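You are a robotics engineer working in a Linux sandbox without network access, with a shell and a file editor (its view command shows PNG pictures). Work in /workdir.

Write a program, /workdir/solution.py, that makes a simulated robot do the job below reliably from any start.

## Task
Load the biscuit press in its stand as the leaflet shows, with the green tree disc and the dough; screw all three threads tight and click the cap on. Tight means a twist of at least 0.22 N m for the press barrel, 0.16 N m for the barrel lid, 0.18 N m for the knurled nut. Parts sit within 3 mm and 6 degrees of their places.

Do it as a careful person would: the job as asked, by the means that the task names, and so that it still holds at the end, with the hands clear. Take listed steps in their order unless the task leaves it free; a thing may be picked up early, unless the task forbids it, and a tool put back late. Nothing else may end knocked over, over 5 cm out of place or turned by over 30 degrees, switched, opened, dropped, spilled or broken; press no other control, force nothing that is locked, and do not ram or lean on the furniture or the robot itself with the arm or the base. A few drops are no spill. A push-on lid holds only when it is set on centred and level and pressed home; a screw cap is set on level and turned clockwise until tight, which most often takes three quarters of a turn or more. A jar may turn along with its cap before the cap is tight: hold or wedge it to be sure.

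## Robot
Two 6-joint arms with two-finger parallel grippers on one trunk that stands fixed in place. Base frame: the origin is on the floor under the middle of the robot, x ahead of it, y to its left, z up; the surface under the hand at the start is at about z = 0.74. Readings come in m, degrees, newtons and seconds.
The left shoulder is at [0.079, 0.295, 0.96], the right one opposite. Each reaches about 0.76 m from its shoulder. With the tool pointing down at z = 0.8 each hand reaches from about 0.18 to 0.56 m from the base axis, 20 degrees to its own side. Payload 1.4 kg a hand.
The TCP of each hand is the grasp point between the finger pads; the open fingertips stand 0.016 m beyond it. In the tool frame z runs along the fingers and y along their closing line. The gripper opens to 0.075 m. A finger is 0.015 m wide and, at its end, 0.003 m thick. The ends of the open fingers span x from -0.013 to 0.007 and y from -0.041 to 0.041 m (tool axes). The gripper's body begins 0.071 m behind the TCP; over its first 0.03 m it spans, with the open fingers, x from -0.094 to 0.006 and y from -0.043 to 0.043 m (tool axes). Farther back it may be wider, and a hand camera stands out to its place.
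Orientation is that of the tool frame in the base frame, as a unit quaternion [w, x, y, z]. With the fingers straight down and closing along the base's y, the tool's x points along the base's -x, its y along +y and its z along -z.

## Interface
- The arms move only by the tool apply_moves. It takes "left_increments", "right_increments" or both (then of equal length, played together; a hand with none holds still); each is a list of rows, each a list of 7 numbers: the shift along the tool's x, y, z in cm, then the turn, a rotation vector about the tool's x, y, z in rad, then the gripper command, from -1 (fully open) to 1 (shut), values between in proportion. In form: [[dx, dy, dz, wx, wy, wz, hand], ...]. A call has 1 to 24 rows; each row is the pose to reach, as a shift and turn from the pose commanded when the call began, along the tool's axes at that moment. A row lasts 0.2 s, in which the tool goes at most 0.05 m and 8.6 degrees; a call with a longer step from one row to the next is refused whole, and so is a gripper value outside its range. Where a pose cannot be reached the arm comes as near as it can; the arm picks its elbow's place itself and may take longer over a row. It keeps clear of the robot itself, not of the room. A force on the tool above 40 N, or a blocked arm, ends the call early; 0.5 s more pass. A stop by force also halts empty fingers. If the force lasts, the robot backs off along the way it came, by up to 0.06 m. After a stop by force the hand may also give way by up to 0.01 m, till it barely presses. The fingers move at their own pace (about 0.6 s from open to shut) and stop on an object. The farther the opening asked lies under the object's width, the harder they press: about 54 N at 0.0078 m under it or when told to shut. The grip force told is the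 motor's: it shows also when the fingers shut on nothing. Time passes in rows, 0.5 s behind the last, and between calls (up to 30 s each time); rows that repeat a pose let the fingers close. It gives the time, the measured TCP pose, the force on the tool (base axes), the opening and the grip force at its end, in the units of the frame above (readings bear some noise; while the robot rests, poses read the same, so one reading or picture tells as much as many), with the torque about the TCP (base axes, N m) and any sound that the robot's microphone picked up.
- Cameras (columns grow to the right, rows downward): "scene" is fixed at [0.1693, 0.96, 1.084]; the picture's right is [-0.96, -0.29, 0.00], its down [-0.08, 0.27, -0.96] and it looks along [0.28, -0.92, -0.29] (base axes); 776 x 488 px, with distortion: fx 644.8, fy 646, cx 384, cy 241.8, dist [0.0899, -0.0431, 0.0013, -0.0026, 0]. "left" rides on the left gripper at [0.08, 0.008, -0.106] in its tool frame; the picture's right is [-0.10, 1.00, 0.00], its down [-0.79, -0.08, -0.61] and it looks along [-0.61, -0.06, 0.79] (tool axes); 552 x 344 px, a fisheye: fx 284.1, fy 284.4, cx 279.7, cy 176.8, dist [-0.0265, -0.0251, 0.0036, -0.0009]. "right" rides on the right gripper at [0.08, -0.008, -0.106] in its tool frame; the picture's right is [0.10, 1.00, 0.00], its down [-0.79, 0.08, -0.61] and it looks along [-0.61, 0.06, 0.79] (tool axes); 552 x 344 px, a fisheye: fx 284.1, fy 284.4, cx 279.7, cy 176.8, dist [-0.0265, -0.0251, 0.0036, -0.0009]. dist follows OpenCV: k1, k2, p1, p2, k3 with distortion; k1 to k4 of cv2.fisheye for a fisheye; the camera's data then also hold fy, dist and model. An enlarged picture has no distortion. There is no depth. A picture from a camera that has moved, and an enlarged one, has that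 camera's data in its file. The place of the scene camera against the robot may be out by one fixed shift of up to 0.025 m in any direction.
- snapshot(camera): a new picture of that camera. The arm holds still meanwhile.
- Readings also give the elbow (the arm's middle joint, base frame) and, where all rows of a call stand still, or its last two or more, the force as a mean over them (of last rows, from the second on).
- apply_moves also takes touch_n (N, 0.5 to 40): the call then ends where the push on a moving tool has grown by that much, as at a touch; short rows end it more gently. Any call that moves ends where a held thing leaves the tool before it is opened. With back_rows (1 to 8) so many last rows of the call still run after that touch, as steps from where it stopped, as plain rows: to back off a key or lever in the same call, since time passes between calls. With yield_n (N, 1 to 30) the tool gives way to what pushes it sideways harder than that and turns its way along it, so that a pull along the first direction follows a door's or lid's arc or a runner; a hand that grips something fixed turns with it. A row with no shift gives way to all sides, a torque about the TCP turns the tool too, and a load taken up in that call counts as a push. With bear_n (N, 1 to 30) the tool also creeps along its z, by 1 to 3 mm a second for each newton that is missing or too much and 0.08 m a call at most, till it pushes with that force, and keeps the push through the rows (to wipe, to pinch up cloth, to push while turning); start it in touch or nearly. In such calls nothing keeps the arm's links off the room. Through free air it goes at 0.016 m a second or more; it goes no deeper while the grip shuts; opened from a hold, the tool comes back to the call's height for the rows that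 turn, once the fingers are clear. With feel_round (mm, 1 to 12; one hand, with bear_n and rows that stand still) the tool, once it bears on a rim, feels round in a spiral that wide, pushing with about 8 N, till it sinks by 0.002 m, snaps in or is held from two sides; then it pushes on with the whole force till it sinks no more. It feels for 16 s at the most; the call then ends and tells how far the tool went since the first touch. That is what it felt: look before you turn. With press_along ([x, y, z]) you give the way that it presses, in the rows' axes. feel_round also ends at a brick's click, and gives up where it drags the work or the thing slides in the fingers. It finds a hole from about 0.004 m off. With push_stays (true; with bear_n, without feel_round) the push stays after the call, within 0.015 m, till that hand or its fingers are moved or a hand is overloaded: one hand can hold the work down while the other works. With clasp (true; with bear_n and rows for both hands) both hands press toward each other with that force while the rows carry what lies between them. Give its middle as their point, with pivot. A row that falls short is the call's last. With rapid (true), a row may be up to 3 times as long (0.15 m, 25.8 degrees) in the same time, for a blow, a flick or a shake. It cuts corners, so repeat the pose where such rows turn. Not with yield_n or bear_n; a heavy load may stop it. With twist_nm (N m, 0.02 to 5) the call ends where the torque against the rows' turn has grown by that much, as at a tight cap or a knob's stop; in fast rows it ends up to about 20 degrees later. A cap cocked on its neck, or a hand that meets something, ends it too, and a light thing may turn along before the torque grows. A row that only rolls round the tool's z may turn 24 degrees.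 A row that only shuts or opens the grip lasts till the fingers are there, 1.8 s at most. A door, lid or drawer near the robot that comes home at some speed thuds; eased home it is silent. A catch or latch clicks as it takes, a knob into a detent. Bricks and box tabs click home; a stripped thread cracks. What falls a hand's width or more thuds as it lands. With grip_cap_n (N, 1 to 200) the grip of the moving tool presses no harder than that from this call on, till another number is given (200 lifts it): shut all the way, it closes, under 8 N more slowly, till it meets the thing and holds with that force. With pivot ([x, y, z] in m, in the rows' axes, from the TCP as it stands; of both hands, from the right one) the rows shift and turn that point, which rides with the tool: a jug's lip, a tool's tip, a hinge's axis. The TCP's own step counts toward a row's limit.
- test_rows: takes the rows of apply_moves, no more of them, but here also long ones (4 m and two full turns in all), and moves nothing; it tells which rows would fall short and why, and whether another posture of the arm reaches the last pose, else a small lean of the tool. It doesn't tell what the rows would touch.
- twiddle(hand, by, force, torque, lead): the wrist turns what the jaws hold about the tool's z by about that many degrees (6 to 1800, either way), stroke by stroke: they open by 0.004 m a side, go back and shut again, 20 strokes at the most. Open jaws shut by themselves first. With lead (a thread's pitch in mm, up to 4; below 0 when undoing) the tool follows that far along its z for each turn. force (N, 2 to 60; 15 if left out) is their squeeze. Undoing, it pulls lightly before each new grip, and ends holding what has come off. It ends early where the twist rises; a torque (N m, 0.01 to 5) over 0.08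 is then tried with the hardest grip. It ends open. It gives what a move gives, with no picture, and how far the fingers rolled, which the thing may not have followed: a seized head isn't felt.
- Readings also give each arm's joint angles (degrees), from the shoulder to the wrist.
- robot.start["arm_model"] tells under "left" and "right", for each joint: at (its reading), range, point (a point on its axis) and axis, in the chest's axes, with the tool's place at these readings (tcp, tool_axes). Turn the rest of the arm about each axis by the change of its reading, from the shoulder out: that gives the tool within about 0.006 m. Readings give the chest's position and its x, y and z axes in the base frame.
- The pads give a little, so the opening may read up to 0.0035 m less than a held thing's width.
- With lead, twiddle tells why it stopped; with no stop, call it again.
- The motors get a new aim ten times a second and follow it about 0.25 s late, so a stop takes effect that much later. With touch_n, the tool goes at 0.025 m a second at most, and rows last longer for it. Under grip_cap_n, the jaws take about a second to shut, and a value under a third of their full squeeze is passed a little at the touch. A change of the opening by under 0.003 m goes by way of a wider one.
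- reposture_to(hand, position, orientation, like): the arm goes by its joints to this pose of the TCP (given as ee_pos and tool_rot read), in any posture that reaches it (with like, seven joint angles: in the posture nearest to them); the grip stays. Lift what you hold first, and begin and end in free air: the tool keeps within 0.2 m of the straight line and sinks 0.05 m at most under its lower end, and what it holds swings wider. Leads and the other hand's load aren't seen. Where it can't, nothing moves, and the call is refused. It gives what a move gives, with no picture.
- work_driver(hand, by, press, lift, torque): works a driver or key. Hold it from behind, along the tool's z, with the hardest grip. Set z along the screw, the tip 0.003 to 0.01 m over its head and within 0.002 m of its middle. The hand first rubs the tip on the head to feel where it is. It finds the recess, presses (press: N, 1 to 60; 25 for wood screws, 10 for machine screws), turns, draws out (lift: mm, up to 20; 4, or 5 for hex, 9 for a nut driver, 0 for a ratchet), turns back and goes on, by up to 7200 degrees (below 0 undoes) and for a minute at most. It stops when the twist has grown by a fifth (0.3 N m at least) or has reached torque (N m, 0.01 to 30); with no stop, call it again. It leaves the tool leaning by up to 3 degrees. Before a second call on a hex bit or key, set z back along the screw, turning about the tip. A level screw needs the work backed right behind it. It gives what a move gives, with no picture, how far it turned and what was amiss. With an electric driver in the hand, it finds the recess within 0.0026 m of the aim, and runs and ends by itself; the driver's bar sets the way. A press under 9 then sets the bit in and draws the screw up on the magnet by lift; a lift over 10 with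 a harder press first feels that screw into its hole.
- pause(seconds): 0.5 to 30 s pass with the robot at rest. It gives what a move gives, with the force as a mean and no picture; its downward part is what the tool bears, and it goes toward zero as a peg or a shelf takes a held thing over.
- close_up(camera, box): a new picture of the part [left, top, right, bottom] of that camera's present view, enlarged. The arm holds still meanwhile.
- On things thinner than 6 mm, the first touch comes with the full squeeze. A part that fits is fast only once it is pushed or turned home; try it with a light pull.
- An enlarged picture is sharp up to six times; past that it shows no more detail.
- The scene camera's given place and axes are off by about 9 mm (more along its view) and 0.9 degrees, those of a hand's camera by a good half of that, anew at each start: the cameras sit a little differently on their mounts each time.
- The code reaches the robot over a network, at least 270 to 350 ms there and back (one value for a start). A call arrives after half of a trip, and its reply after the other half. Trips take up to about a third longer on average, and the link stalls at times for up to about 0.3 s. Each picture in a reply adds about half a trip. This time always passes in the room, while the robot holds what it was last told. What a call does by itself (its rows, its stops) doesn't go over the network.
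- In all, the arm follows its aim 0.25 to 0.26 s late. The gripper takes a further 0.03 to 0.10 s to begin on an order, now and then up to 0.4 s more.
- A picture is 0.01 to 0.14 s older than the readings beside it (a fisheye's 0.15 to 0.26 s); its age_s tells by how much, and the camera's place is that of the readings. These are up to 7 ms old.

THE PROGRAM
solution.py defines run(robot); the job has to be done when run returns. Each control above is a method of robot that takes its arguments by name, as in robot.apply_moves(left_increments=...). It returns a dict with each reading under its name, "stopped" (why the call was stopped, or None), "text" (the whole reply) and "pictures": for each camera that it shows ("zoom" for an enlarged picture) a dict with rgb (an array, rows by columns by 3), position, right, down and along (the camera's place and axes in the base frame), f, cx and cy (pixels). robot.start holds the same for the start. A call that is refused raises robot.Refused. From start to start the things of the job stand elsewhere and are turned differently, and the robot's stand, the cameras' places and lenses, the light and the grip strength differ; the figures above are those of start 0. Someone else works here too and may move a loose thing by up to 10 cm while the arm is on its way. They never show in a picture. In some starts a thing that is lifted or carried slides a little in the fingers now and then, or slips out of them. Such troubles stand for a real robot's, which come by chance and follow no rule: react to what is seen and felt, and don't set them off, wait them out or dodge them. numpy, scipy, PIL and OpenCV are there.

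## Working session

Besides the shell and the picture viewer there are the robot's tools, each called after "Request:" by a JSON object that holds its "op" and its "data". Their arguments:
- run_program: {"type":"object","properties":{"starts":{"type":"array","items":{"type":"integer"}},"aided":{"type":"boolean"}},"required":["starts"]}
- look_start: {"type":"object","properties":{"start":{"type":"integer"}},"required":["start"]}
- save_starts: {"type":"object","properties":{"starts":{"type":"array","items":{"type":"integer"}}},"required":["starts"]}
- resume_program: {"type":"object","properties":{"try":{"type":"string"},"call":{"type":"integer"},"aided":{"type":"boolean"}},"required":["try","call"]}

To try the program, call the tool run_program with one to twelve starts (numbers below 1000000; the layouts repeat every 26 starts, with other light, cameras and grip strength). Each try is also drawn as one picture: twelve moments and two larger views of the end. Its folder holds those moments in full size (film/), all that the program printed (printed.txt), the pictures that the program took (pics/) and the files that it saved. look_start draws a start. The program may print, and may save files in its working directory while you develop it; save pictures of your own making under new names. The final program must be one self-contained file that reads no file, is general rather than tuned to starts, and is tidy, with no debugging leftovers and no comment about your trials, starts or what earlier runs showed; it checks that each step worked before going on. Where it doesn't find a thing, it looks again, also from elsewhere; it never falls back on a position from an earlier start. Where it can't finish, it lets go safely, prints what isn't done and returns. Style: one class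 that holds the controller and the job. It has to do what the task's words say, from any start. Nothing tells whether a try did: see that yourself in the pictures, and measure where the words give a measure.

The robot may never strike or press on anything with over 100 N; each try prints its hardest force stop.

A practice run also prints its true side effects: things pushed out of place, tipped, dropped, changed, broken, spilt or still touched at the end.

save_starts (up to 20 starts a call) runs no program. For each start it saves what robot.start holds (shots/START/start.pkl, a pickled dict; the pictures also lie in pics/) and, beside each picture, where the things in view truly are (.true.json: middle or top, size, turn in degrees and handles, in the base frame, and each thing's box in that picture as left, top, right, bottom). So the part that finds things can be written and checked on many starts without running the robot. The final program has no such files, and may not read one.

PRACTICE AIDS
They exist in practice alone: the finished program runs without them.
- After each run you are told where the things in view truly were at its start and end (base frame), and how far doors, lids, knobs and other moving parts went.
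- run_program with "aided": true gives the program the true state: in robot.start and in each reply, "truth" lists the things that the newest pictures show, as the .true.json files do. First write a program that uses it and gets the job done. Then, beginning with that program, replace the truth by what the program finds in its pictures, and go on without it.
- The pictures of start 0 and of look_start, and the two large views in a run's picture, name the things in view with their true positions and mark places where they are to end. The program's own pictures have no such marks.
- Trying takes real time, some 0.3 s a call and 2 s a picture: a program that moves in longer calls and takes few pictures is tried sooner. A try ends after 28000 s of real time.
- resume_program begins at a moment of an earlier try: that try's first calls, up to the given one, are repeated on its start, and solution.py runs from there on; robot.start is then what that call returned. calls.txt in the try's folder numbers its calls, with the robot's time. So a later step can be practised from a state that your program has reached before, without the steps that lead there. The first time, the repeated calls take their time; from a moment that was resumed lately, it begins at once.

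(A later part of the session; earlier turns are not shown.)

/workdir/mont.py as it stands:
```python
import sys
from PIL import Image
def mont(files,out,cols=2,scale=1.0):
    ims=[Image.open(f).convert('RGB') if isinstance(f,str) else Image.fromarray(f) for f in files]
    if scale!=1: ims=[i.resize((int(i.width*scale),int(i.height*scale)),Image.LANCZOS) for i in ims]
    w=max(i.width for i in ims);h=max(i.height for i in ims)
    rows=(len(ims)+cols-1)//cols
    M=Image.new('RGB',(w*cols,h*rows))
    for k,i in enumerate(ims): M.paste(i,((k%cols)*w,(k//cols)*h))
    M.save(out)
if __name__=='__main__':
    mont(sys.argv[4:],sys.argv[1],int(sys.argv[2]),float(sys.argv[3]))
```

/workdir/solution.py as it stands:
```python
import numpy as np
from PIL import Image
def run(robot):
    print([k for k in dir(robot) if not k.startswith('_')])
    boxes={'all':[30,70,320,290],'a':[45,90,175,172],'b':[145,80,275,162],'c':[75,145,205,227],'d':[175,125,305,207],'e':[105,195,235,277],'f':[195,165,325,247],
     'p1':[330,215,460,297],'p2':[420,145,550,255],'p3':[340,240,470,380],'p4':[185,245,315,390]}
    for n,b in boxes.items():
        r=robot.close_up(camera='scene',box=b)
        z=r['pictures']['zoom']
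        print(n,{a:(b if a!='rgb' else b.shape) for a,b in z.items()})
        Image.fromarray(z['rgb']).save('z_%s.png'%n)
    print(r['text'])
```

View /workdir/v/leaf.png

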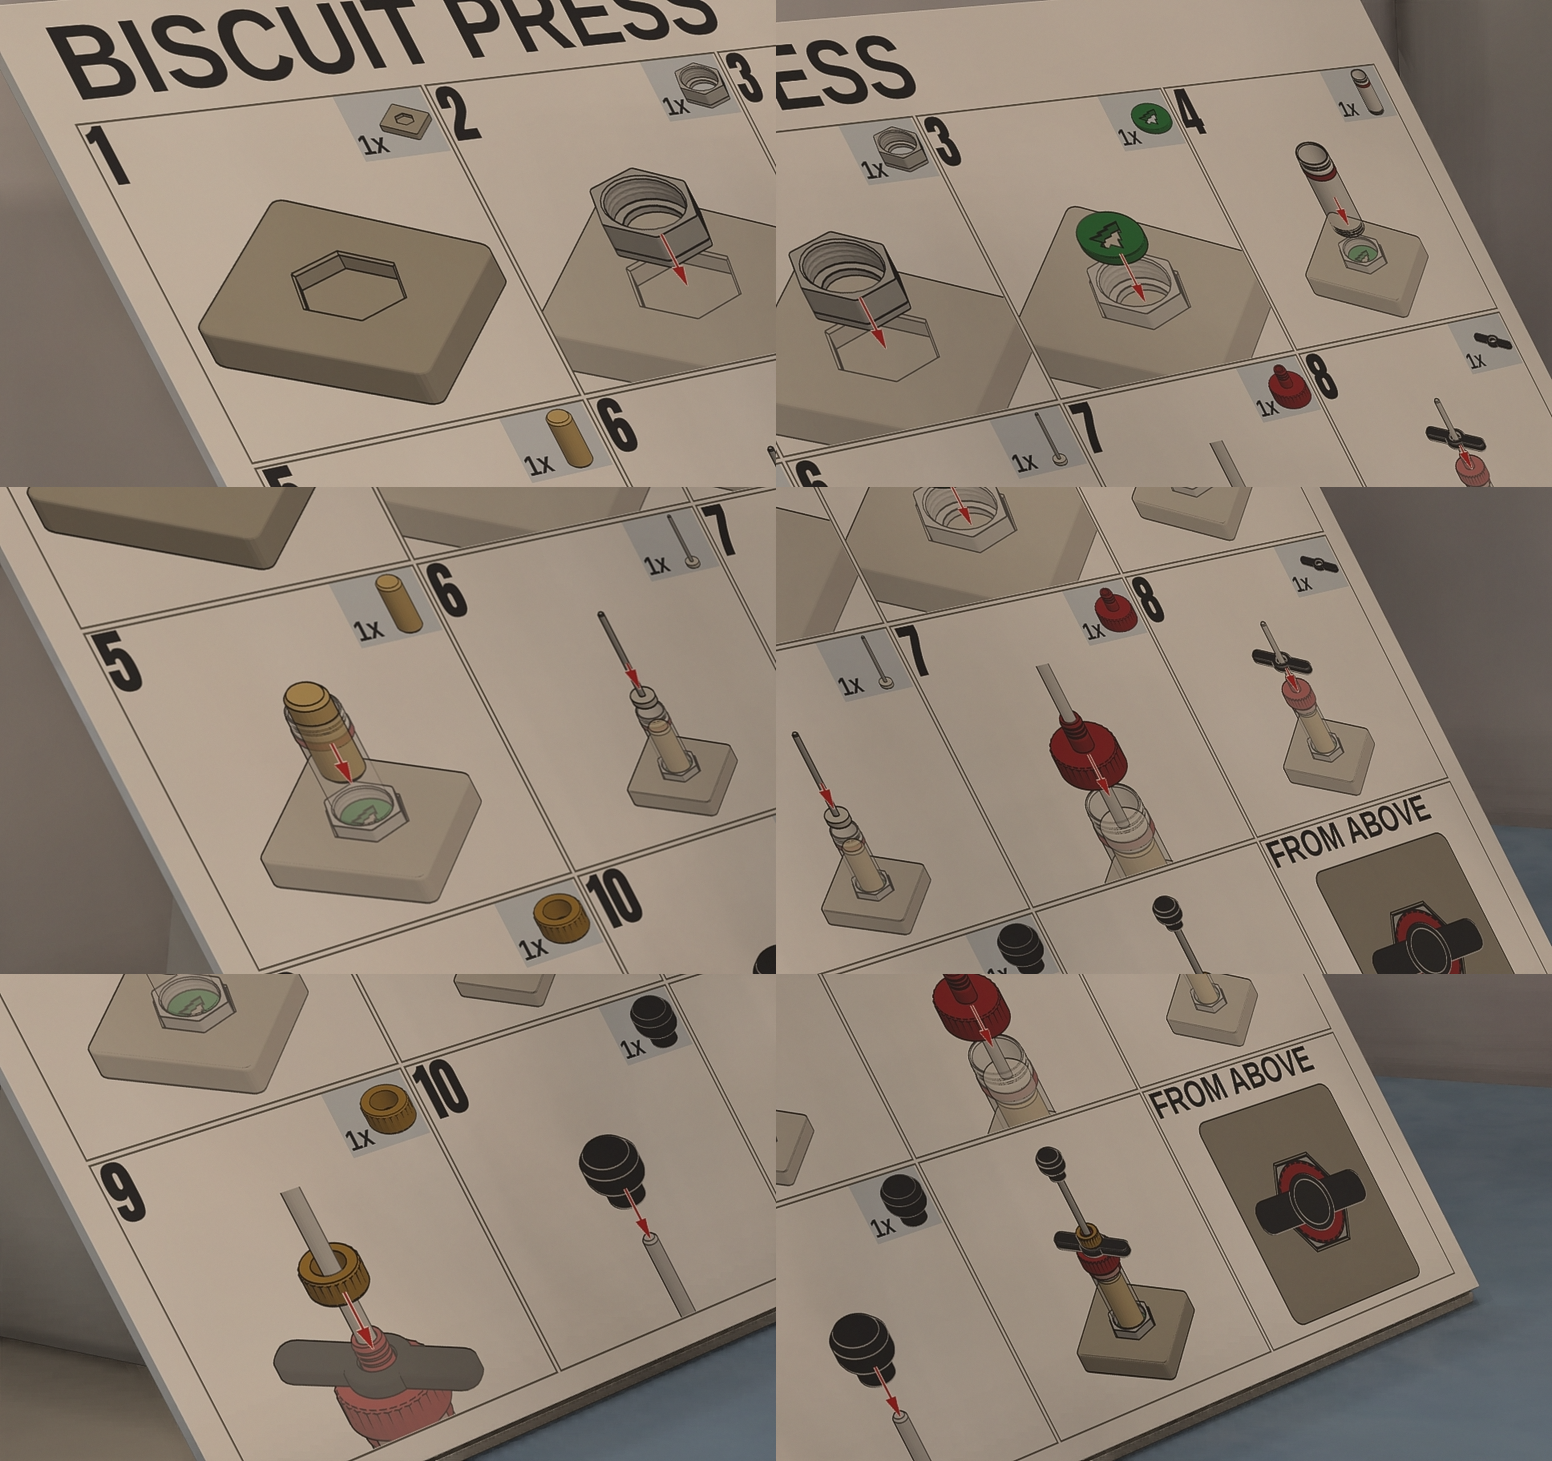

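View /workdir/v/parts.png

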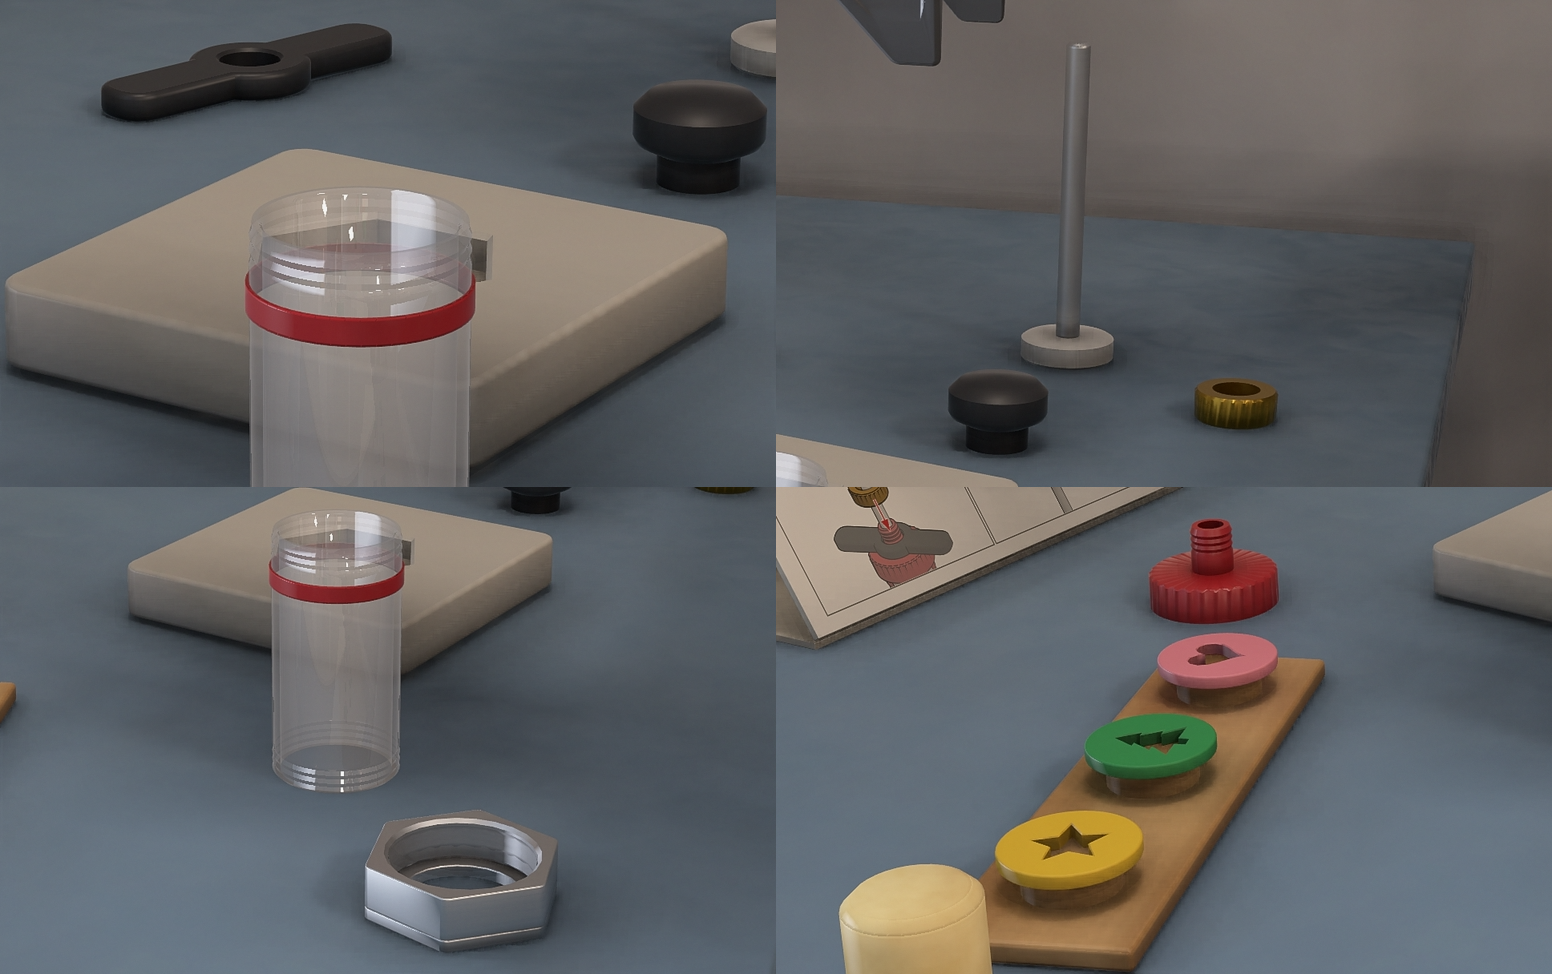

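```bash
cd /workdir; python3 - <<'E'
import json,glob,pickle,collections
import numpy as np
S=collections.defaultdict(set)
for s in range(0,40):
    try:
        T={}
        for c in ['scene','left','right']:
            for t in json.load(open(f'/workdir/shots/{s}/pics/000_{c}.true.json'))['things']: T[t['name']]=t
    except Exception as e: continue
    for n,t in T.items(): S[n].add((tuple(t['size']),tuple(t['foot_top_z']),t['tilt']))
    d=pickle.load(open(f'shots/{s}/start.pkl','rb'))
    sc=d['pictures']['scene']
    print(s,d['left_ee_pos'],d['right_ee_pos'],d['chest position'],sc['position'],sc['along'].round(2),sc['f'],d['pictures']['left']['f'],T['filling stand']['yaw'],T['filling stand']['foot_top_z'])
for n in S: print(n,sorted(set(a[0] for a in S[n])), set(a[2] for a in S[n]))
from mont import mont
mont([f'shots/{s}/pics/000_scene.png' for s in range(1,13)],'v/a.png',3,0.7)
mont([f'shots/{s}/pics/000_scene.png' for s in list(range(13,27))+[28]],'v/b.png',3,0.7)
E
```

```text
0 [0.3268, 0.221, 0.9638] [0.3215, -0.0899, 0.9643] [0.0, 0.0001, 0.96] [0.1693 0.96   1.084 ] [ 0.28 -0.92 -0.29] 644.8 284.1 164.0 [0.74, 0.764]
1 [0.3417, 0.1975, 0.964] [0.2653, -0.4569, 0.9948] [-0.0, 0.0002, 0.96] [0.0752 0.8168 1.0584] [ 0.44 -0.86 -0.25] 610.8 284.1 68.0 [0.74, 0.764]
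2 [0.3224, 0.0832, 0.9651] [0.3514, -0.1775, 0.9637] [0.0, 0.0001, 0.9599] [0.1725 0.7239 1.0868] [ 0.37 -0.88 -0.3 ] 594.9 284.1 12.0 [0.74, 0.764]
3 [0.2707, 0.4491, 1.0144] [0.3373, -0.2003, 0.964] [0.0002, 0.0001, 0.96] [-0.0736  1.1182  1.1291] [ 0.46 -0.87 -0.19] 644.8 284.1 -90.0 [0.74, 0.764]
4 [0.2943, 0.1573, 1.0238] [0.29, -0.4263, 0.9621] [-0.0003, -0.0001, 0.96] [ 0.2513 -0.1546  1.7418] [ 0.22  0.19 -0.96] 571.9 284.1 48.0 [0.74, 0.764]
5 [0.2518, 0.4759, 1.017] [0.3035, -0.1381, 0.9644] [-0.0001, 0.0, 0.9601] [-0.7118  2.4272  1.766 ] [ 0.42 -0.85 -0.32] 644.8 284.1 -120.0 [0.74, 0.764]
6 [0.3153, 0.233, 0.9631] [0.3015, -0.3973, 0.9606] [-0.0, 0.0, 0.9601] [0.0568 0.7632 1.0692] [ 0.56 -0.79 -0.26] 616.8 284.1 27.0 [0.74, 0.764]
7 [0.3205, 0.099, 0.9648] [0.3306, -0.2147, 0.964] [0.0001, -0.0001, 0.96] [0.2199 1.0561 1.2819] [ 0.21 -0.91 -0.36] 644.8 284.1 -169.0 [0.74, 0.764]
8 [0.2675, 0.4548, 1.0191] [0.2905, -0.1632, 0.9882] [-0.0, -0.0001, 0.9601] [-0.146   1.1514  1.2211] [ 0.43 -0.87 -0.25] 644.8 284.1 11.0 [0.74, 0.764]
9 [0.3266, 0.2194, 0.9629] [0.3178, -0.1023, 0.9643] [0.0001, -0.0001, 0.9599] [0.272  0.9037 1.1854] [ 0.1  -0.89 -0.44] 644.8 284.1 -144.0 [0.74, 0.764]
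10 [0.2979, 0.1498, 0.9973] [0.3206, -0.0913, 0.9642] [-0.0, 0.0001, 0.96] [0.1527 0.6425 1.1407] [ 0.43 -0.83 -0.36] 599.6 284.1 -27.0 [0.74, 0.764]
11 [0.2571, 0.469, 0.9631] [0.3053, -0.1344, 0.9645] [0.0, 0.0001, 0.9601] [-0.1698  0.6723  1.1625] [ 0.67 -0.68 -0.29] 644.8 284.1 90.0 [0.74, 0.764]
12 [0.2827, 0.1765, 1.0169] [0.2748, -0.4506, 0.9645] [-0.0001, 0.0001, 0.96] [-0.7139 -0.0015  1.4295] [ 0.9  -0.06 -0.42] 644.8 284.1 35.0 [0.74, 0.764]
13 [0.3372, 0.2077, 0.964] [0.2787, -0.4451, 1.0025] [0.0, -0.0, 0.96] [-0.1628  0.8573  1.3294] [ 0.52 -0.74 -0.42] 644.8 284.1 -6.0 [0.74, 0.764]
14 [0.2959, 0.2594, 0.9939] [0.2679, -0.0527, 0.9641] [-0.0, -0.0001, 0.9599] [0.3151 0.9612 1.1582] [ 0.22 -0.89 -0.39] 561.5 284.1 80.0 [0.74, 0.764]
15 [0.2586, 0.4692, 0.9625] [0.2581, -0.0861, 1.0164] [-0.0002, -0.0001, 0.9599] [0.0543 1.2792 1.1057] [ 0.32 -0.93 -0.19] 644.8 284.1 -10.0 [0.74, 0.764]
16 [0.3453, 0.1893, 0.9638] [0.287, -0.4265, 0.9625] [-0.0, -0.0001, 0.9601] [-0.1533  1.1591  1.1468] [ 0.5  -0.83 -0.23] 644.8 284.1 47.0 [0.74, 0.764]
17 [0.3002, 0.3987, 0.9622] [0.3386, -0.3131, 0.964] [0.0001, 0.0, 0.9599] [ 0.1689 -0.0071  1.7672] [ 0.24  0.04 -0.97] 517.4 284.1 -75.0 [0.74, 0.764]
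18 [0.3558, 0.2191, 0.9643] [0.2743, -0.4476, 0.9866] [0.0, -0.0002, 0.9601] [0.126  0.6892 1.149 ] [ 0.44 -0.81 -0.38] 597.6 284.1 -176.0 [0.74, 0.764]
19 [0.2525, 0.4713, 1.0137] [0.3108, -0.1208, 0.964] [0.0001, 0.0001, 0.9599] [-0.7955  1.6612  1.691 ] [ 0.57 -0.73 -0.38] 644.8 284.1 102.0 [0.74, 0.764]
20 [0.3195, 0.096, 0.9647] [0.2925, -0.1599, 1.015] [-0.0, -0.0, 0.9601] [-0.0291  0.7099  1.0966] [ 0.49 -0.83 -0.27] 644.8 284.1 -176.0 [0.74, 0.764]
21 [0.2701, 0.4523, 0.9617] [0.3405, -0.1996, 0.964] [0.0001, -0.0002, 0.96] [0.1738 1.1986 1.2044] [ 0.19 -0.95 -0.27] 644.8 284.1 -97.0 [0.74, 0.764]
22 [0.3154, 0.1044, 0.9648] [0.2545, -0.4733, 0.9636] [-0.0001, -0.0001, 0.96] [0.1365 0.7242 1.0705] [ 0.38 -0.88 -0.29] 644.8 284.1 72.0 [0.74, 0.764]
23 [0.344, 0.1928, 0.9641] [0.3223, -0.0849, 0.962] [-0.0001, 0.0, 0.96] [0.0748 0.8483 1.0442] [ 0.45 -0.87 -0.19] 644.8 284.1 7.0 [0.74, 0.764]
24 [0.3161, 0.2366, 0.9635] [0.2843, -0.4327, 0.9625] [0.0003, -0.0, 0.96] [0.0213 0.8079 1.0897] [ 0.53 -0.81 -0.24] 644.8 284.1 34.0 [0.74, 0.764]
25 [0.3448, 0.1914, 0.9643] [0.3197, -0.0931, 0.9642] [-0.0002, -0.0, 0.9601] [0.2724 0.8489 1.1045] [ 0.18 -0.95 -0.27] 644.8 284.1 -133.0 [0.74, 0.764]
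26 [0.3357, 0.2077, 0.9643] [0.27, -0.0428, 0.964] [0.0001, 0.0001, 0.96] [0.1015 0.8833 1.2487] [ 0.36 -0.79 -0.49] 644.8 284.1 164.0 [0.74, 0.764]
28 [0.3116, 0.1172, 0.9631] [0.3026, -0.1366, 0.9644] [0.0002, -0.0002, 0.9599] [0.0065 0.6412 1.0817] [ 0.59 -0.75 -0.29] 595.0 284.1 12.0 [0.74, 0.764]
29 [0.3131, 0.1122, 0.9647] [0.2516, -0.4753, 0.9617] [0.0, -0.0001, 0.96] [0.1221 1.0934 1.3013] [ 0.31 -0.88 -0.37] 644.8 284.1 -90.0 [0.74, 0.764]
30 [0.3129, 0.2413, 0.9642] [0.2888, -0.424, 0.9617] [0.0001, 0.0001, 0.96] [ 0.1442 -0.1967  1.7058] [ 0.36  0.24 -0.9 ] 620.3 284.1 48.0 [0.74, 0.764]
31 [0.3364, 0.2052, 0.9635] [0.3064, -0.1346, 0.9884] [0.0, 0.0, 0.9602] [0.0974 1.1831 1.1999] [ 0.24 -0.94 -0.26] 644.8 284.1 -120.0 [0.74, 0.764]
32 [0.2952, 0.2583, 1.0319] [0.3012, -0.3973, 0.9609] [-0.0001, -0.0, 0.96] [0.313  0.8455 1.1127] [ 0.25 -0.91 -0.32] 605.1 284.1 27.0 [0.74, 0.764]
33 [0.3118, 0.1196, 0.9661] [0.2466, -0.4812, 0.9974] [0.0001, -0.0001, 0.9601] [0.4222 0.7771 1.0724] [ 0.1  -0.96 -0.26] 624.6 284.1 -169.0 [0.74, 0.764]
34 [0.3082, 0.1259, 0.9938] [0.31, -0.1189, 0.9955] [-0.0002, 0.0001, 0.96] [0.2524 0.812  1.057 ] [ 0.25 -0.95 -0.21] 644.8 284.1 11.0 [0.74, 0.764]
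35 [0.3705, 0.1996, 0.9647] [0.281, -0.432, 0.9613] [-0.0002, -0.0001, 0.9601] [0.1583 0.858  1.249 ] [ 0.27 -0.82 -0.5 ] 524.3 284.1 -144.0 [0.74, 0.764]
36 [0.2883, 0.1707, 0.9933] [0.2993, -0.1472, 0.9637] [-0.0001, -0.0002, 0.9601] [0.0419 0.9524 1.2638] [ 0.4  -0.84 -0.37] 644.8 284.1 -27.0 [0.74, 0.764]
37 [0.2572, 0.09, 0.9965] [0.2515, -0.1087, 1.0163] [0.0, 0.0001, 0.96] [0.1633 0.6909 1.2261] [ 0.35 -0.83 -0.43] 644.8 284.1 90.0 [0.74, 0.764]
38 [0.2972, 0.1525, 0.9841] [0.2743, -0.4493, 0.9887] [0.0, 0.0, 0.96] [-0.4156  0.0371  1.2063] [ 0.95 -0.03 -0.32] 644.8 284.1 35.0 [0.74, 0.764]
39 [0.2934, 0.1608, 1.0065] [0.2766, -0.4416, 1.0097] [-0.0, -0.0002, 0.96] [-0.132   0.9417  1.1128] [ 0.52 -0.83 -0.21] 644.8 284.1 -6.0 [0.74, 0.764]
filling stand [(0.136, 0.136, 0.024)] {0}
disc ring [(0.064, 0.056, 0.018)] {0}
tree disc [(0.045, 0.045, 0.005)] {0}
chilled dough roll [(0.036, 0.036, 0.065)] {0, 90}
press plunger [(0.039, 0.039, 0.135)] {0}
finger bar [(0.11, 0.038, 0.009)] {0}
press barrel [(0.046, 0.046, 0.09)] {0}
barrel lid [(0.055, 0.055, 0.035)] {0}
knurled nut [(0.032, 0.032, 0.012)] {0}
push cap [(0.038, 0.038, 0.026)] {0}
heart disc [(0.045, 0.045, 0.005)] {0}
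disc rest [(0.23, 0.064, 0.018)] {0}
star disc [(0.045, 0.045, 0.005)] {0}
dough coaster [(0.088, 0.088, 0.006)] {0}
biscuit press leaflet [(0.42, 0.193, 0.265)] {0}
```

View /workdir/v/a.png

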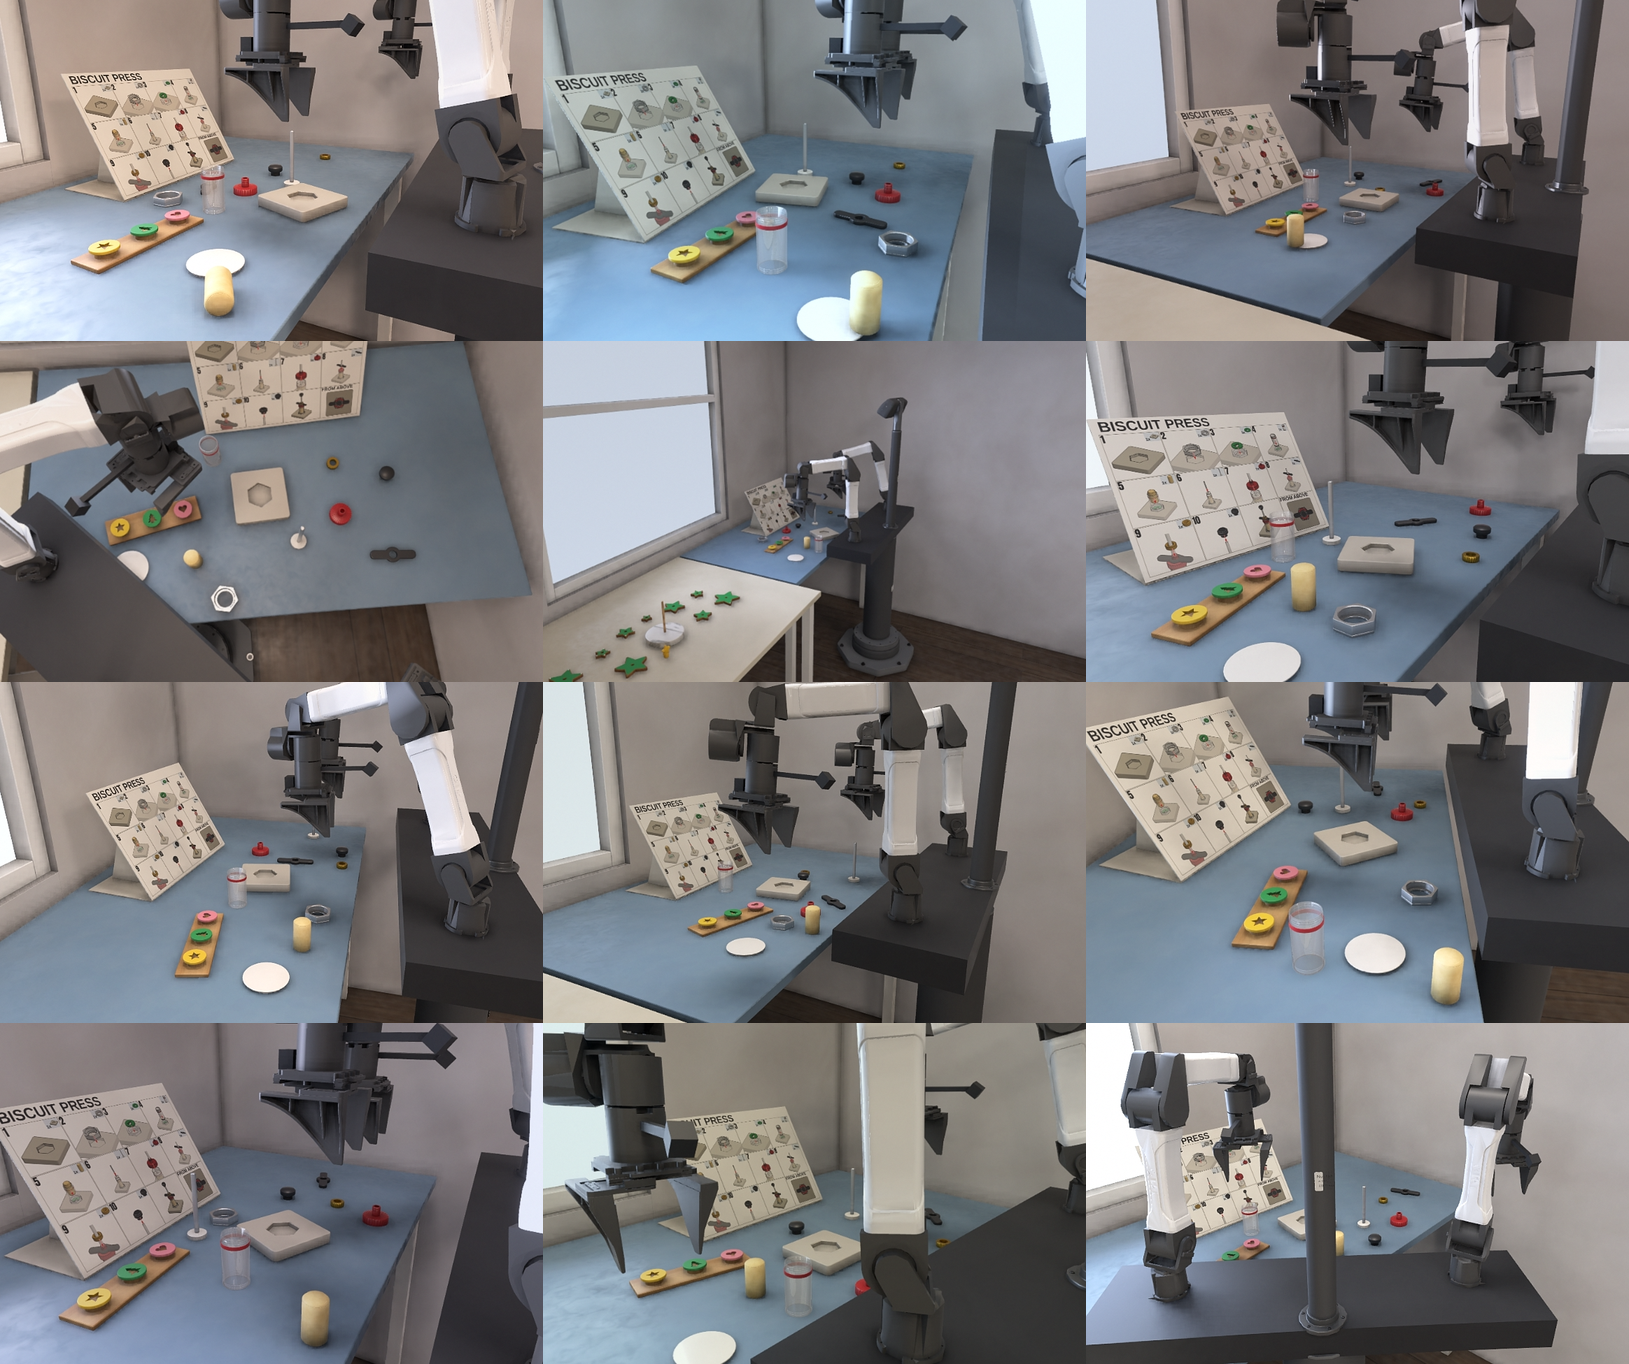

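View /workdir/v/b.png

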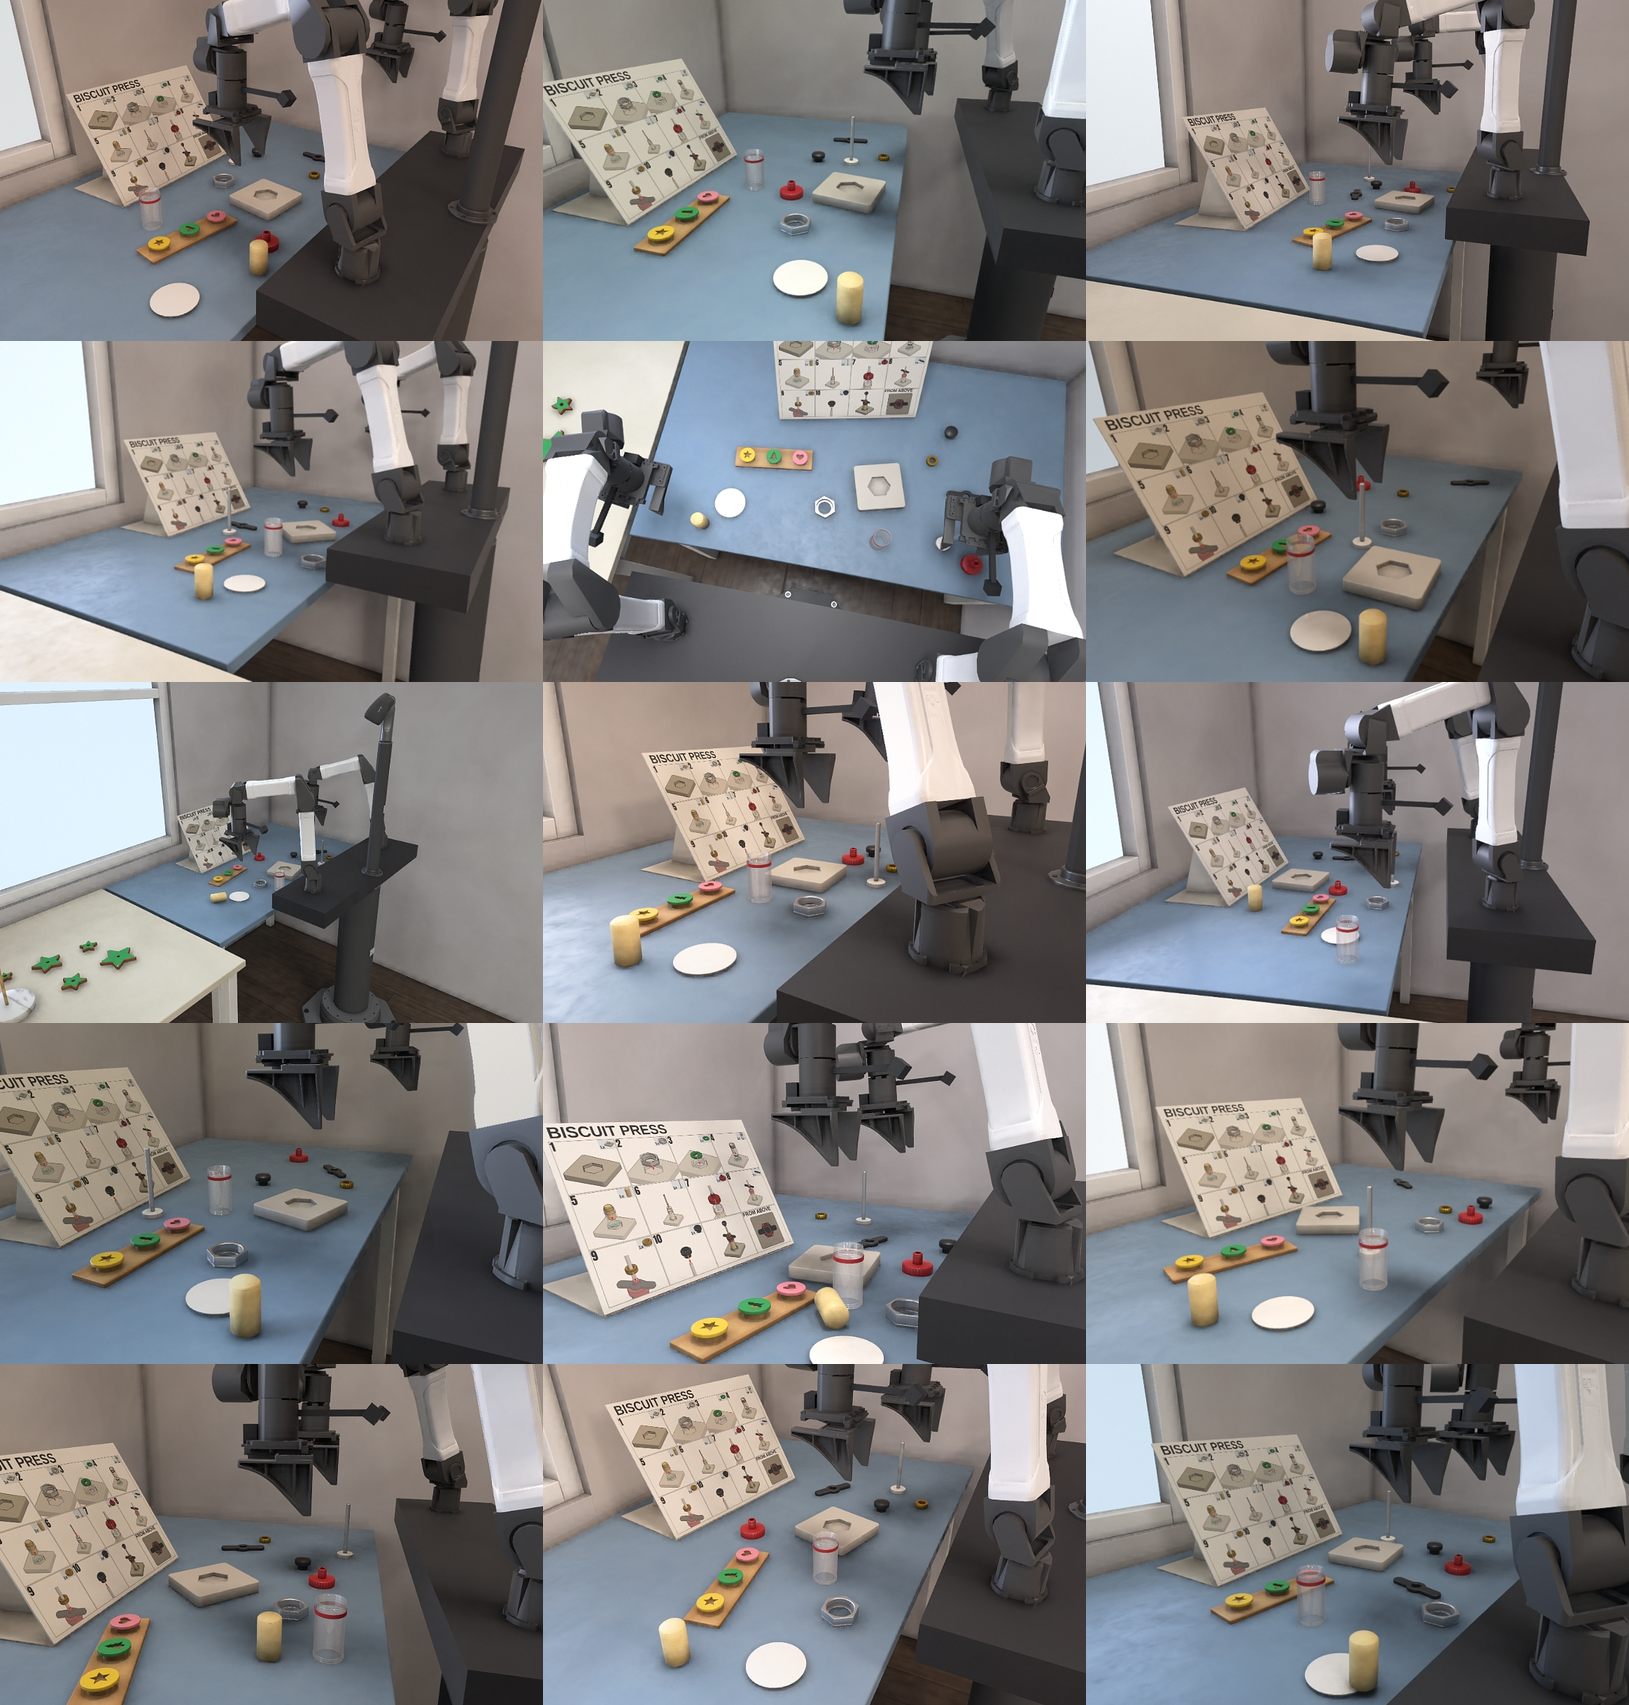

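```bash
cd /workdir
cat > kin.py <<'E'
import time, pickle
import numpy as np
import cv2
from scipy.spatial.transform import Rotation as Rot
def quat_R(q): return Rot.from_quat([q[1],q[2],q[3],q[0]]).as_matrix()
def R_quat(R):
    x,y,z,w=Rot.from_matrix(R).as_quat(); return [float(w),float(x),float(y),float(z)]
def rexp(v): return cv2.Rodrigues(np.asarray(v,float))[0]
def rlog(R): return Rot.from_matrix(R).as_rotvec()
def pose(R,p):
    T=np.eye(4);T[:3,:3]=R;T[:3,3]=p;return T
def inv(T): return pose(T[:3,:3].T,-T[:3,:3].T@T[:3,3])
def toolR(az,pitch):
    return rexp([0,0,np.radians(az)])@rexp([0,-np.radians(pitch),0])@np.diag([-1.,1,-1])
J=[0,1,3,4,5,6]
class Kin:
    def __init__(s,start,hand):
        m=start['arm_model'][hand]; c=np.array([0,0,0.96])
        s.at=np.radians(m['at'])[J]; s.rng=np.radians(m['range'])[J]
        s.pt=np.array(m['point'])[J]+c; s.ax=np.array(m['axis'])[J]; s.ax/=np.linalg.norm(s.ax,axis=1)[:,None]
        U,_,V=np.linalg.svd(np.array(m['tool_axes']).T)
        s.T0=pose(U@V,np.array(m['tcp'])+c)
    def fk(s,q,jac=False):
        T=np.eye(4);A=[];P=[]
        for i in range(6):
            A.append(T[:3,:3]@s.ax[i]);P.append(T[:3,:3]@s.pt[i]+T[:3,3])
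            R=rexp(s.ax[i]*(q[i]-s.at[i]));T=T@pose(R,s.pt[i]-R@s.pt[i])
        T=T@s.T0
        if not jac: return T
        A=np.array(A);P=np.array(P)
        return T,np.vstack([np.cross(A,T[:3,3]-P).T,A.T])
    def ik(s,T,q):
        q=np.array(q,float)
        for _ in range(60):
            F,Jm=s.fk(q,True);e=np.r_[T[:3,3]-F[:3,3],rlog(T[:3,:3]@F[:3,:3].T)]
            if np.abs(e).max()<1e-6: break
            d=np.linalg.solve(Jm.T@Jm+1e-5*np.eye(6),Jm.T@e);q=np.clip(q+d*min(1,.3/np.abs(d).max()),s.rng[:,0],s.rng[:,1])
        return q,np.abs(e).max()
class Dev:
    def __init__(s,robot):
        s.r=robot;s.last=robot.start;s.log=[]
        s.K={h:Kin(robot.start,h) for h in('left','right')}
        s.cmd={h:s.read(h) for h in s.K}
    def read(s,h): return pose(quat_R(s.last[h+'_tool_rot']),s.last[h+'_ee_pos'])
    def q(s,h): return np.radians(s.last[h+'_joint angles'])[J]
    def rows(s,h,Ts,g=-1,**kw):
        C=s.cmd[h];rows=[]
        for T in Ts:
            D=inv(C)@T;rows.append([float(x) for x in np.r_[D[:3,3]*100,rlog(D[:3,:3]),g]])
        s.last=s.r.apply_moves(**{h+'_increments':rows},**kw);s.cmd[h]=Ts[-1];return s.last
    def move(s,h,T,g=-1,v=.04,w=7,hold=0,**kw):
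        C=s.cmd[h];d=T[:3,3]-C[:3,3];r=rlog(T[:3,:3]@C[:3,:3].T)
        n=int(max(1,np.ceil(np.linalg.norm(d)/v),np.ceil(np.degrees(np.linalg.norm(r))/w)))
        Ts=[pose(rexp(r*k/n)@C[:3,:3],C[:3,3]+d*k/n) for k in range(1,n+1)]+[T]*hold
        for i in range(0,len(Ts),24): s.rows(h,Ts[i:i+24],g,**kw)
        return s.last
    def rep(s,h,tag=''):
        qc,e=s.K[h].ik(s.cmd[h],s.q(h));qr,_=s.K[h].ik(s.read(h),s.q(h))
        print(tag,'t',s.last['time'],'dp',((s.read(h)-s.cmd[h])[:3,3]*1e3).round(1),'dq',np.degrees(qr-qc).round(2),'q',np.degrees(qr).round(1),'F',s.last[h+'_force'],s.last[h+'_ft_torque'],s.last['stopped'] or '', 'IKERR' if e>1e-4 else '')
np.set_printoptions(suppress=True,linewidth=200)
E
cat kin.py > solution.py; cat >> solution.py <<'E'
from PIL import Image
import os
def run(robot):
    d=Dev(robot);print(os.getcwd())
    t=time.time()
    r=d.move('left',d.cmd['left']);print(r['text']);print(r.keys(),r['pictures'].keys(),time.time()-t);d.rep('left')
    T=pose(toolR(0,0),[.36,.33,.93])
    t=time.time();r=d.move('left',T);print(r['text']);print(time.time()-t);d.rep('left')
    r=d.last=robot.pause(seconds=1);print(r['text']);d.rep('left')
    sc=robot.start['pictures']['scene']
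    def zoom(n,p,w=130):
        v=np.array(p)-sc['position'];u=sc['cx']+sc['f']*v@sc['right']/(v@sc['along']);vv=sc['cy']+sc['f']*v@sc['down']/(v@sc['along'])
        t=time.time()
        r=robot.close_up(camera='scene',box=[int(max(0,u-w)),int(max(0,vv-w*.63)),int(min(775,u+w)),int(min(487,vv+w*.63))]);print(time.time()-t)
        pickle.dump((r['pictures']['zoom'],d.read('left')),open(n+'.pkl','wb'));Image.fromarray(r['pictures']['zoom']['rgb']).save(n+'.png');return r
    T=pose(toolR(17,0),[.36,.33,.96]);d.move('left',T);d.rep('left')
    r=zoom('g1',[.36,.33,1.04],170);print(r['text'],r.keys())
    T=pose(toolR(-73,0),[.36,.33,.96]);d.move('left',T);d.rep('left')
    zoom('g2',[.36,.33,1.04],170)
    T=pose(toolR(107,0),[.36,.33,.96]);d.move('left',T);d.rep('left')
    zoom('g3',[.36,.33,1.04],170)
    T=pose(toolR(100,90),[.34,.50,1.0])
    try:
        t=time.time();d.last=robot.reposture_to(hand='left',position=list(T[:3,3]),orientation=R_quat(T[:3,:3]));d.cmd['left']=T;print(d.last['text'],time.time()-t);d.rep('left')
    except robot.Refused as e: print(e)
    zoom('g4',[.35,.45,1.01],220)
    r=robot.snapshot(camera='left');print(r['text']);Image.fromarray(r['pictures']['left']['rgb']).save('h1.png')
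    r=robot.close_up(camera='left',box=[100,60,460,285]);print(r['text']);Image.fromarray(r['pictures']['zoom']['rgb']).save('h2.png');print({a:(b if a!='rgb' else b.shape) for a,b in r['pictures']['zoom'].items()})
    r=robot.close_up(camera='left',box=[20,10,200,120]);print(r['text']);Image.fromarray(r['pictures']['zoom']['rgb']).save('h3.png');print({a:(b if a!='rgb' else b.shape) for a,b in r['pictures']['zoom'].items()})
E
```

```text
(no output)
```

Request:
{"op": "run_program", "data": {"starts": [0]}}

```text
start 0: the program ran to its end; ended at 21 s after 15 calls; force stops 0; side effects: none; picture: runs/004_start0/film.png
truly, at the start (base frame, m): filling stand middle [0.421, 0.078, 0.752], turned 164.0 degrees; disc ring middle [0.31, 0.33, 0.749], turned -86.0 degrees; tree disc middle [0.523, 0.338, 0.76], turned -80.0 degrees; chilled dough roll middle [0.489, 0.523, 0.772], turned -20.0 degrees; press plunger middle [0.366, -0.205, 0.807], turned -42.0 degrees; finger bar middle [0.523, -0.134, 0.744], turned -121.0 degrees; press barrel middle [0.377, 0.243, 0.785], turned -148.0 degrees; barrel lid middle [0.592, 0.155, 0.757], turned -73.0 degrees; knurled nut middle [0.287, -0.14, 0.746], turned -178.0 degrees; push cap middle [0.37, -0.078, 0.753], turned -21.0 degrees; heart disc middle [0.536, 0.261, 0.76], turned -80.0 degrees; disc rest middle [0.523, 0.338, 0.749], turned -80.0 degrees; star disc middle [0.51, 0.415, 0.76], turned -80.0 degrees; dough coaster middle [0.35, 0.475, 0.743], turned -90.0 degrees
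truly, at the end (base frame, m): filling stand middle [0.421, 0.078, 0.752], turned 164.0 degrees; disc ring middle [0.31, 0.33, 0.749], turned -86.0 degrees; tree disc middle [0.523, 0.338, 0.76], turned -80.0 degrees; chilled dough roll middle [0.489, 0.523, 0.772], turned -20.0 degrees; press plunger middle [0.366, -0.205, 0.807], turned -42.0 degrees; finger bar middle [0.523, -0.134, 0.744], turned -121.0 degrees; press barrel middle [0.377, 0.243, 0.785], turned -148.0 degrees; barrel lid middle [0.592, 0.155, 0.757], turned -73.0 degrees; knurled nut middle [0.287, -0.14, 0.746], turned -178.0 degrees; push cap middle [0.37, -0.078, 0.753], turned -21.0 degrees; dough coaster middle [0.35, 0.475, 0.743], turned -90.0 degrees; star disc middle [0.51, 0.415, 0.76], turned -80.0 degrees; disc rest middle [0.523, 0.338, 0.749], turned -80.0 degrees; heart disc middle [0.536, 0.261, 0.76], turned -80.0 degrees
120.0, -130.0]
chest position: [0.0, 0.0001, 0.96]
chest axes: [[1.0, 0.0, 0.0], [0.0, 1.0, 0.0], [0.0, 0.0, 1.0]]
0.5348947048187256
 t 2.4 dp [-3.1 -2.3 -0.4] dq [ 0.38 -0.38  0.65  0.06  0.14  0.61] q [-4.6 16.5 97.2 66.6 90.1 -4.4] F [-1.7, -1.2, -0.9] [0.03, 0.01, 0.01]  
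time: 4.2
left_ee_pos: [0.3569, 0.3279, 0.9297]
left_tool_rot: [-0.003, -0.003, 1.0, 0.001]
left_force: [-2.1, -0.5, -0.9]
left_mean force: [-1.5, -0.43, -0.32]
left_ft_torque: [0.05, 0.01, 0.02]
left_grip_width: 0.0751
left_grip_force: 0.0
left_joint angles: [-4.7, 16.5, 0.0, 97.2, 66.6, 90.1, -4.4]
left_elbow: [0.1537, 0.3078, 1.2137]
right_ee_pos: [0.3215, -0.0899, 0.9643]
right_tool_rot: [0.002, -0.001, 1.0, -0.002]
right_force: [-0.9, -0.5, 0.3]
right_mean force: [-0.11, 0.0, -0.09]
right_ft_torque: [0.02, 0.0, 0.03]
right_grip_width: 0.0748
right_grip_force: 0.0
right_joint angles: [34.7, 21.9, 0.0, 82.0, 76.1, 90.2, 34.5]
right_elbow: [0.1528, -0.2343, 1.2061]
chest position: [0.0, 0.0001, 0.96]
chest axes: [[1.0, 0.0, 0.0], [0.0, 1.0, 0.0], [0.0, 0.0, 1.0]]
 t 4.2 dp [-3.1 -2.1 -0.3] dq [ 0.33 -0.38  0.62  0.09  0.14  0.67] q [-4.7 16.5 97.2 66.7 90.1 -4.3] F [-2.1, -0.5, -0.9] [0.05, 0.01, 0.02]  
 t 5.7 dp [-2.1 -1.7 -5.1] dq [ 0.34  0.33  0.87 -0.4   0.09 -0.09] q [-6.8 16.4 91.7 72.8 90.1  9.8] F [0.8, -0.4, -0.9] [-0.03, 0.01, -0.03]  
1.222517490386963
2.30 times; it has an f, cx and cy of its own dict_keys(['stopped', 'text', '2.30 times; it has an f, cx and cy of its own', 'pictures'])
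 t 9.8 dp [-0.2  0.  -1.3] dq [-0.09  0.66 -0.46  0.43 -0.12  0.56] q [  2.1   9.8  98.9  72.   89.9 -70.2] F [1.4, 0.1, 0.0] [0.04, 0.01, -0.01]  
0.7954473495483398
 t 17.4 dp [ 0.3 -0.9 -1.1] dq [ 0.2   0.4  -0.2   0.12  0.03 -0.22] q [-13.9   5.8 103.3  71.2  90.   92.7] F [1.6, 0.8, 1.8] [-0.01, 0.04, -0.05]  
0.7818548679351807
it found no way there; nothing moved
0.764070987701416
taken
1.19 times; it has an f, cx and cy of its own
{'position': array([0.3763, 0.2506, 1.0652]), 'right': array([-0.9817, -0.1903,  0.0054]), 'down': array([-0.1471,  0.776 ,  0.6133]), 'along': array([-0.1209,  0.6013, -0.7898]), 'f': 336.7, 'cx': 275.2, 'cy': 283.5, 'age_s': 0.206, 'rgb': (552, 552, 3)}
1.00 times; it has an f, cx and cy of its own
{'position': array([0.3763, 0.2506, 1.0652]), 'right': array([-0.9817, -0.1904,  0.0054]), 'down': array([-0.1472,  0.776 ,  0.6133]), 'along': array([-0.1209,  0.6013, -0.7898]), 'f': 285.1, 'cx': 611.3, 'cy': 611.3, 'age_s': 0.228, 'rgb': (552, 552, 3)}
```

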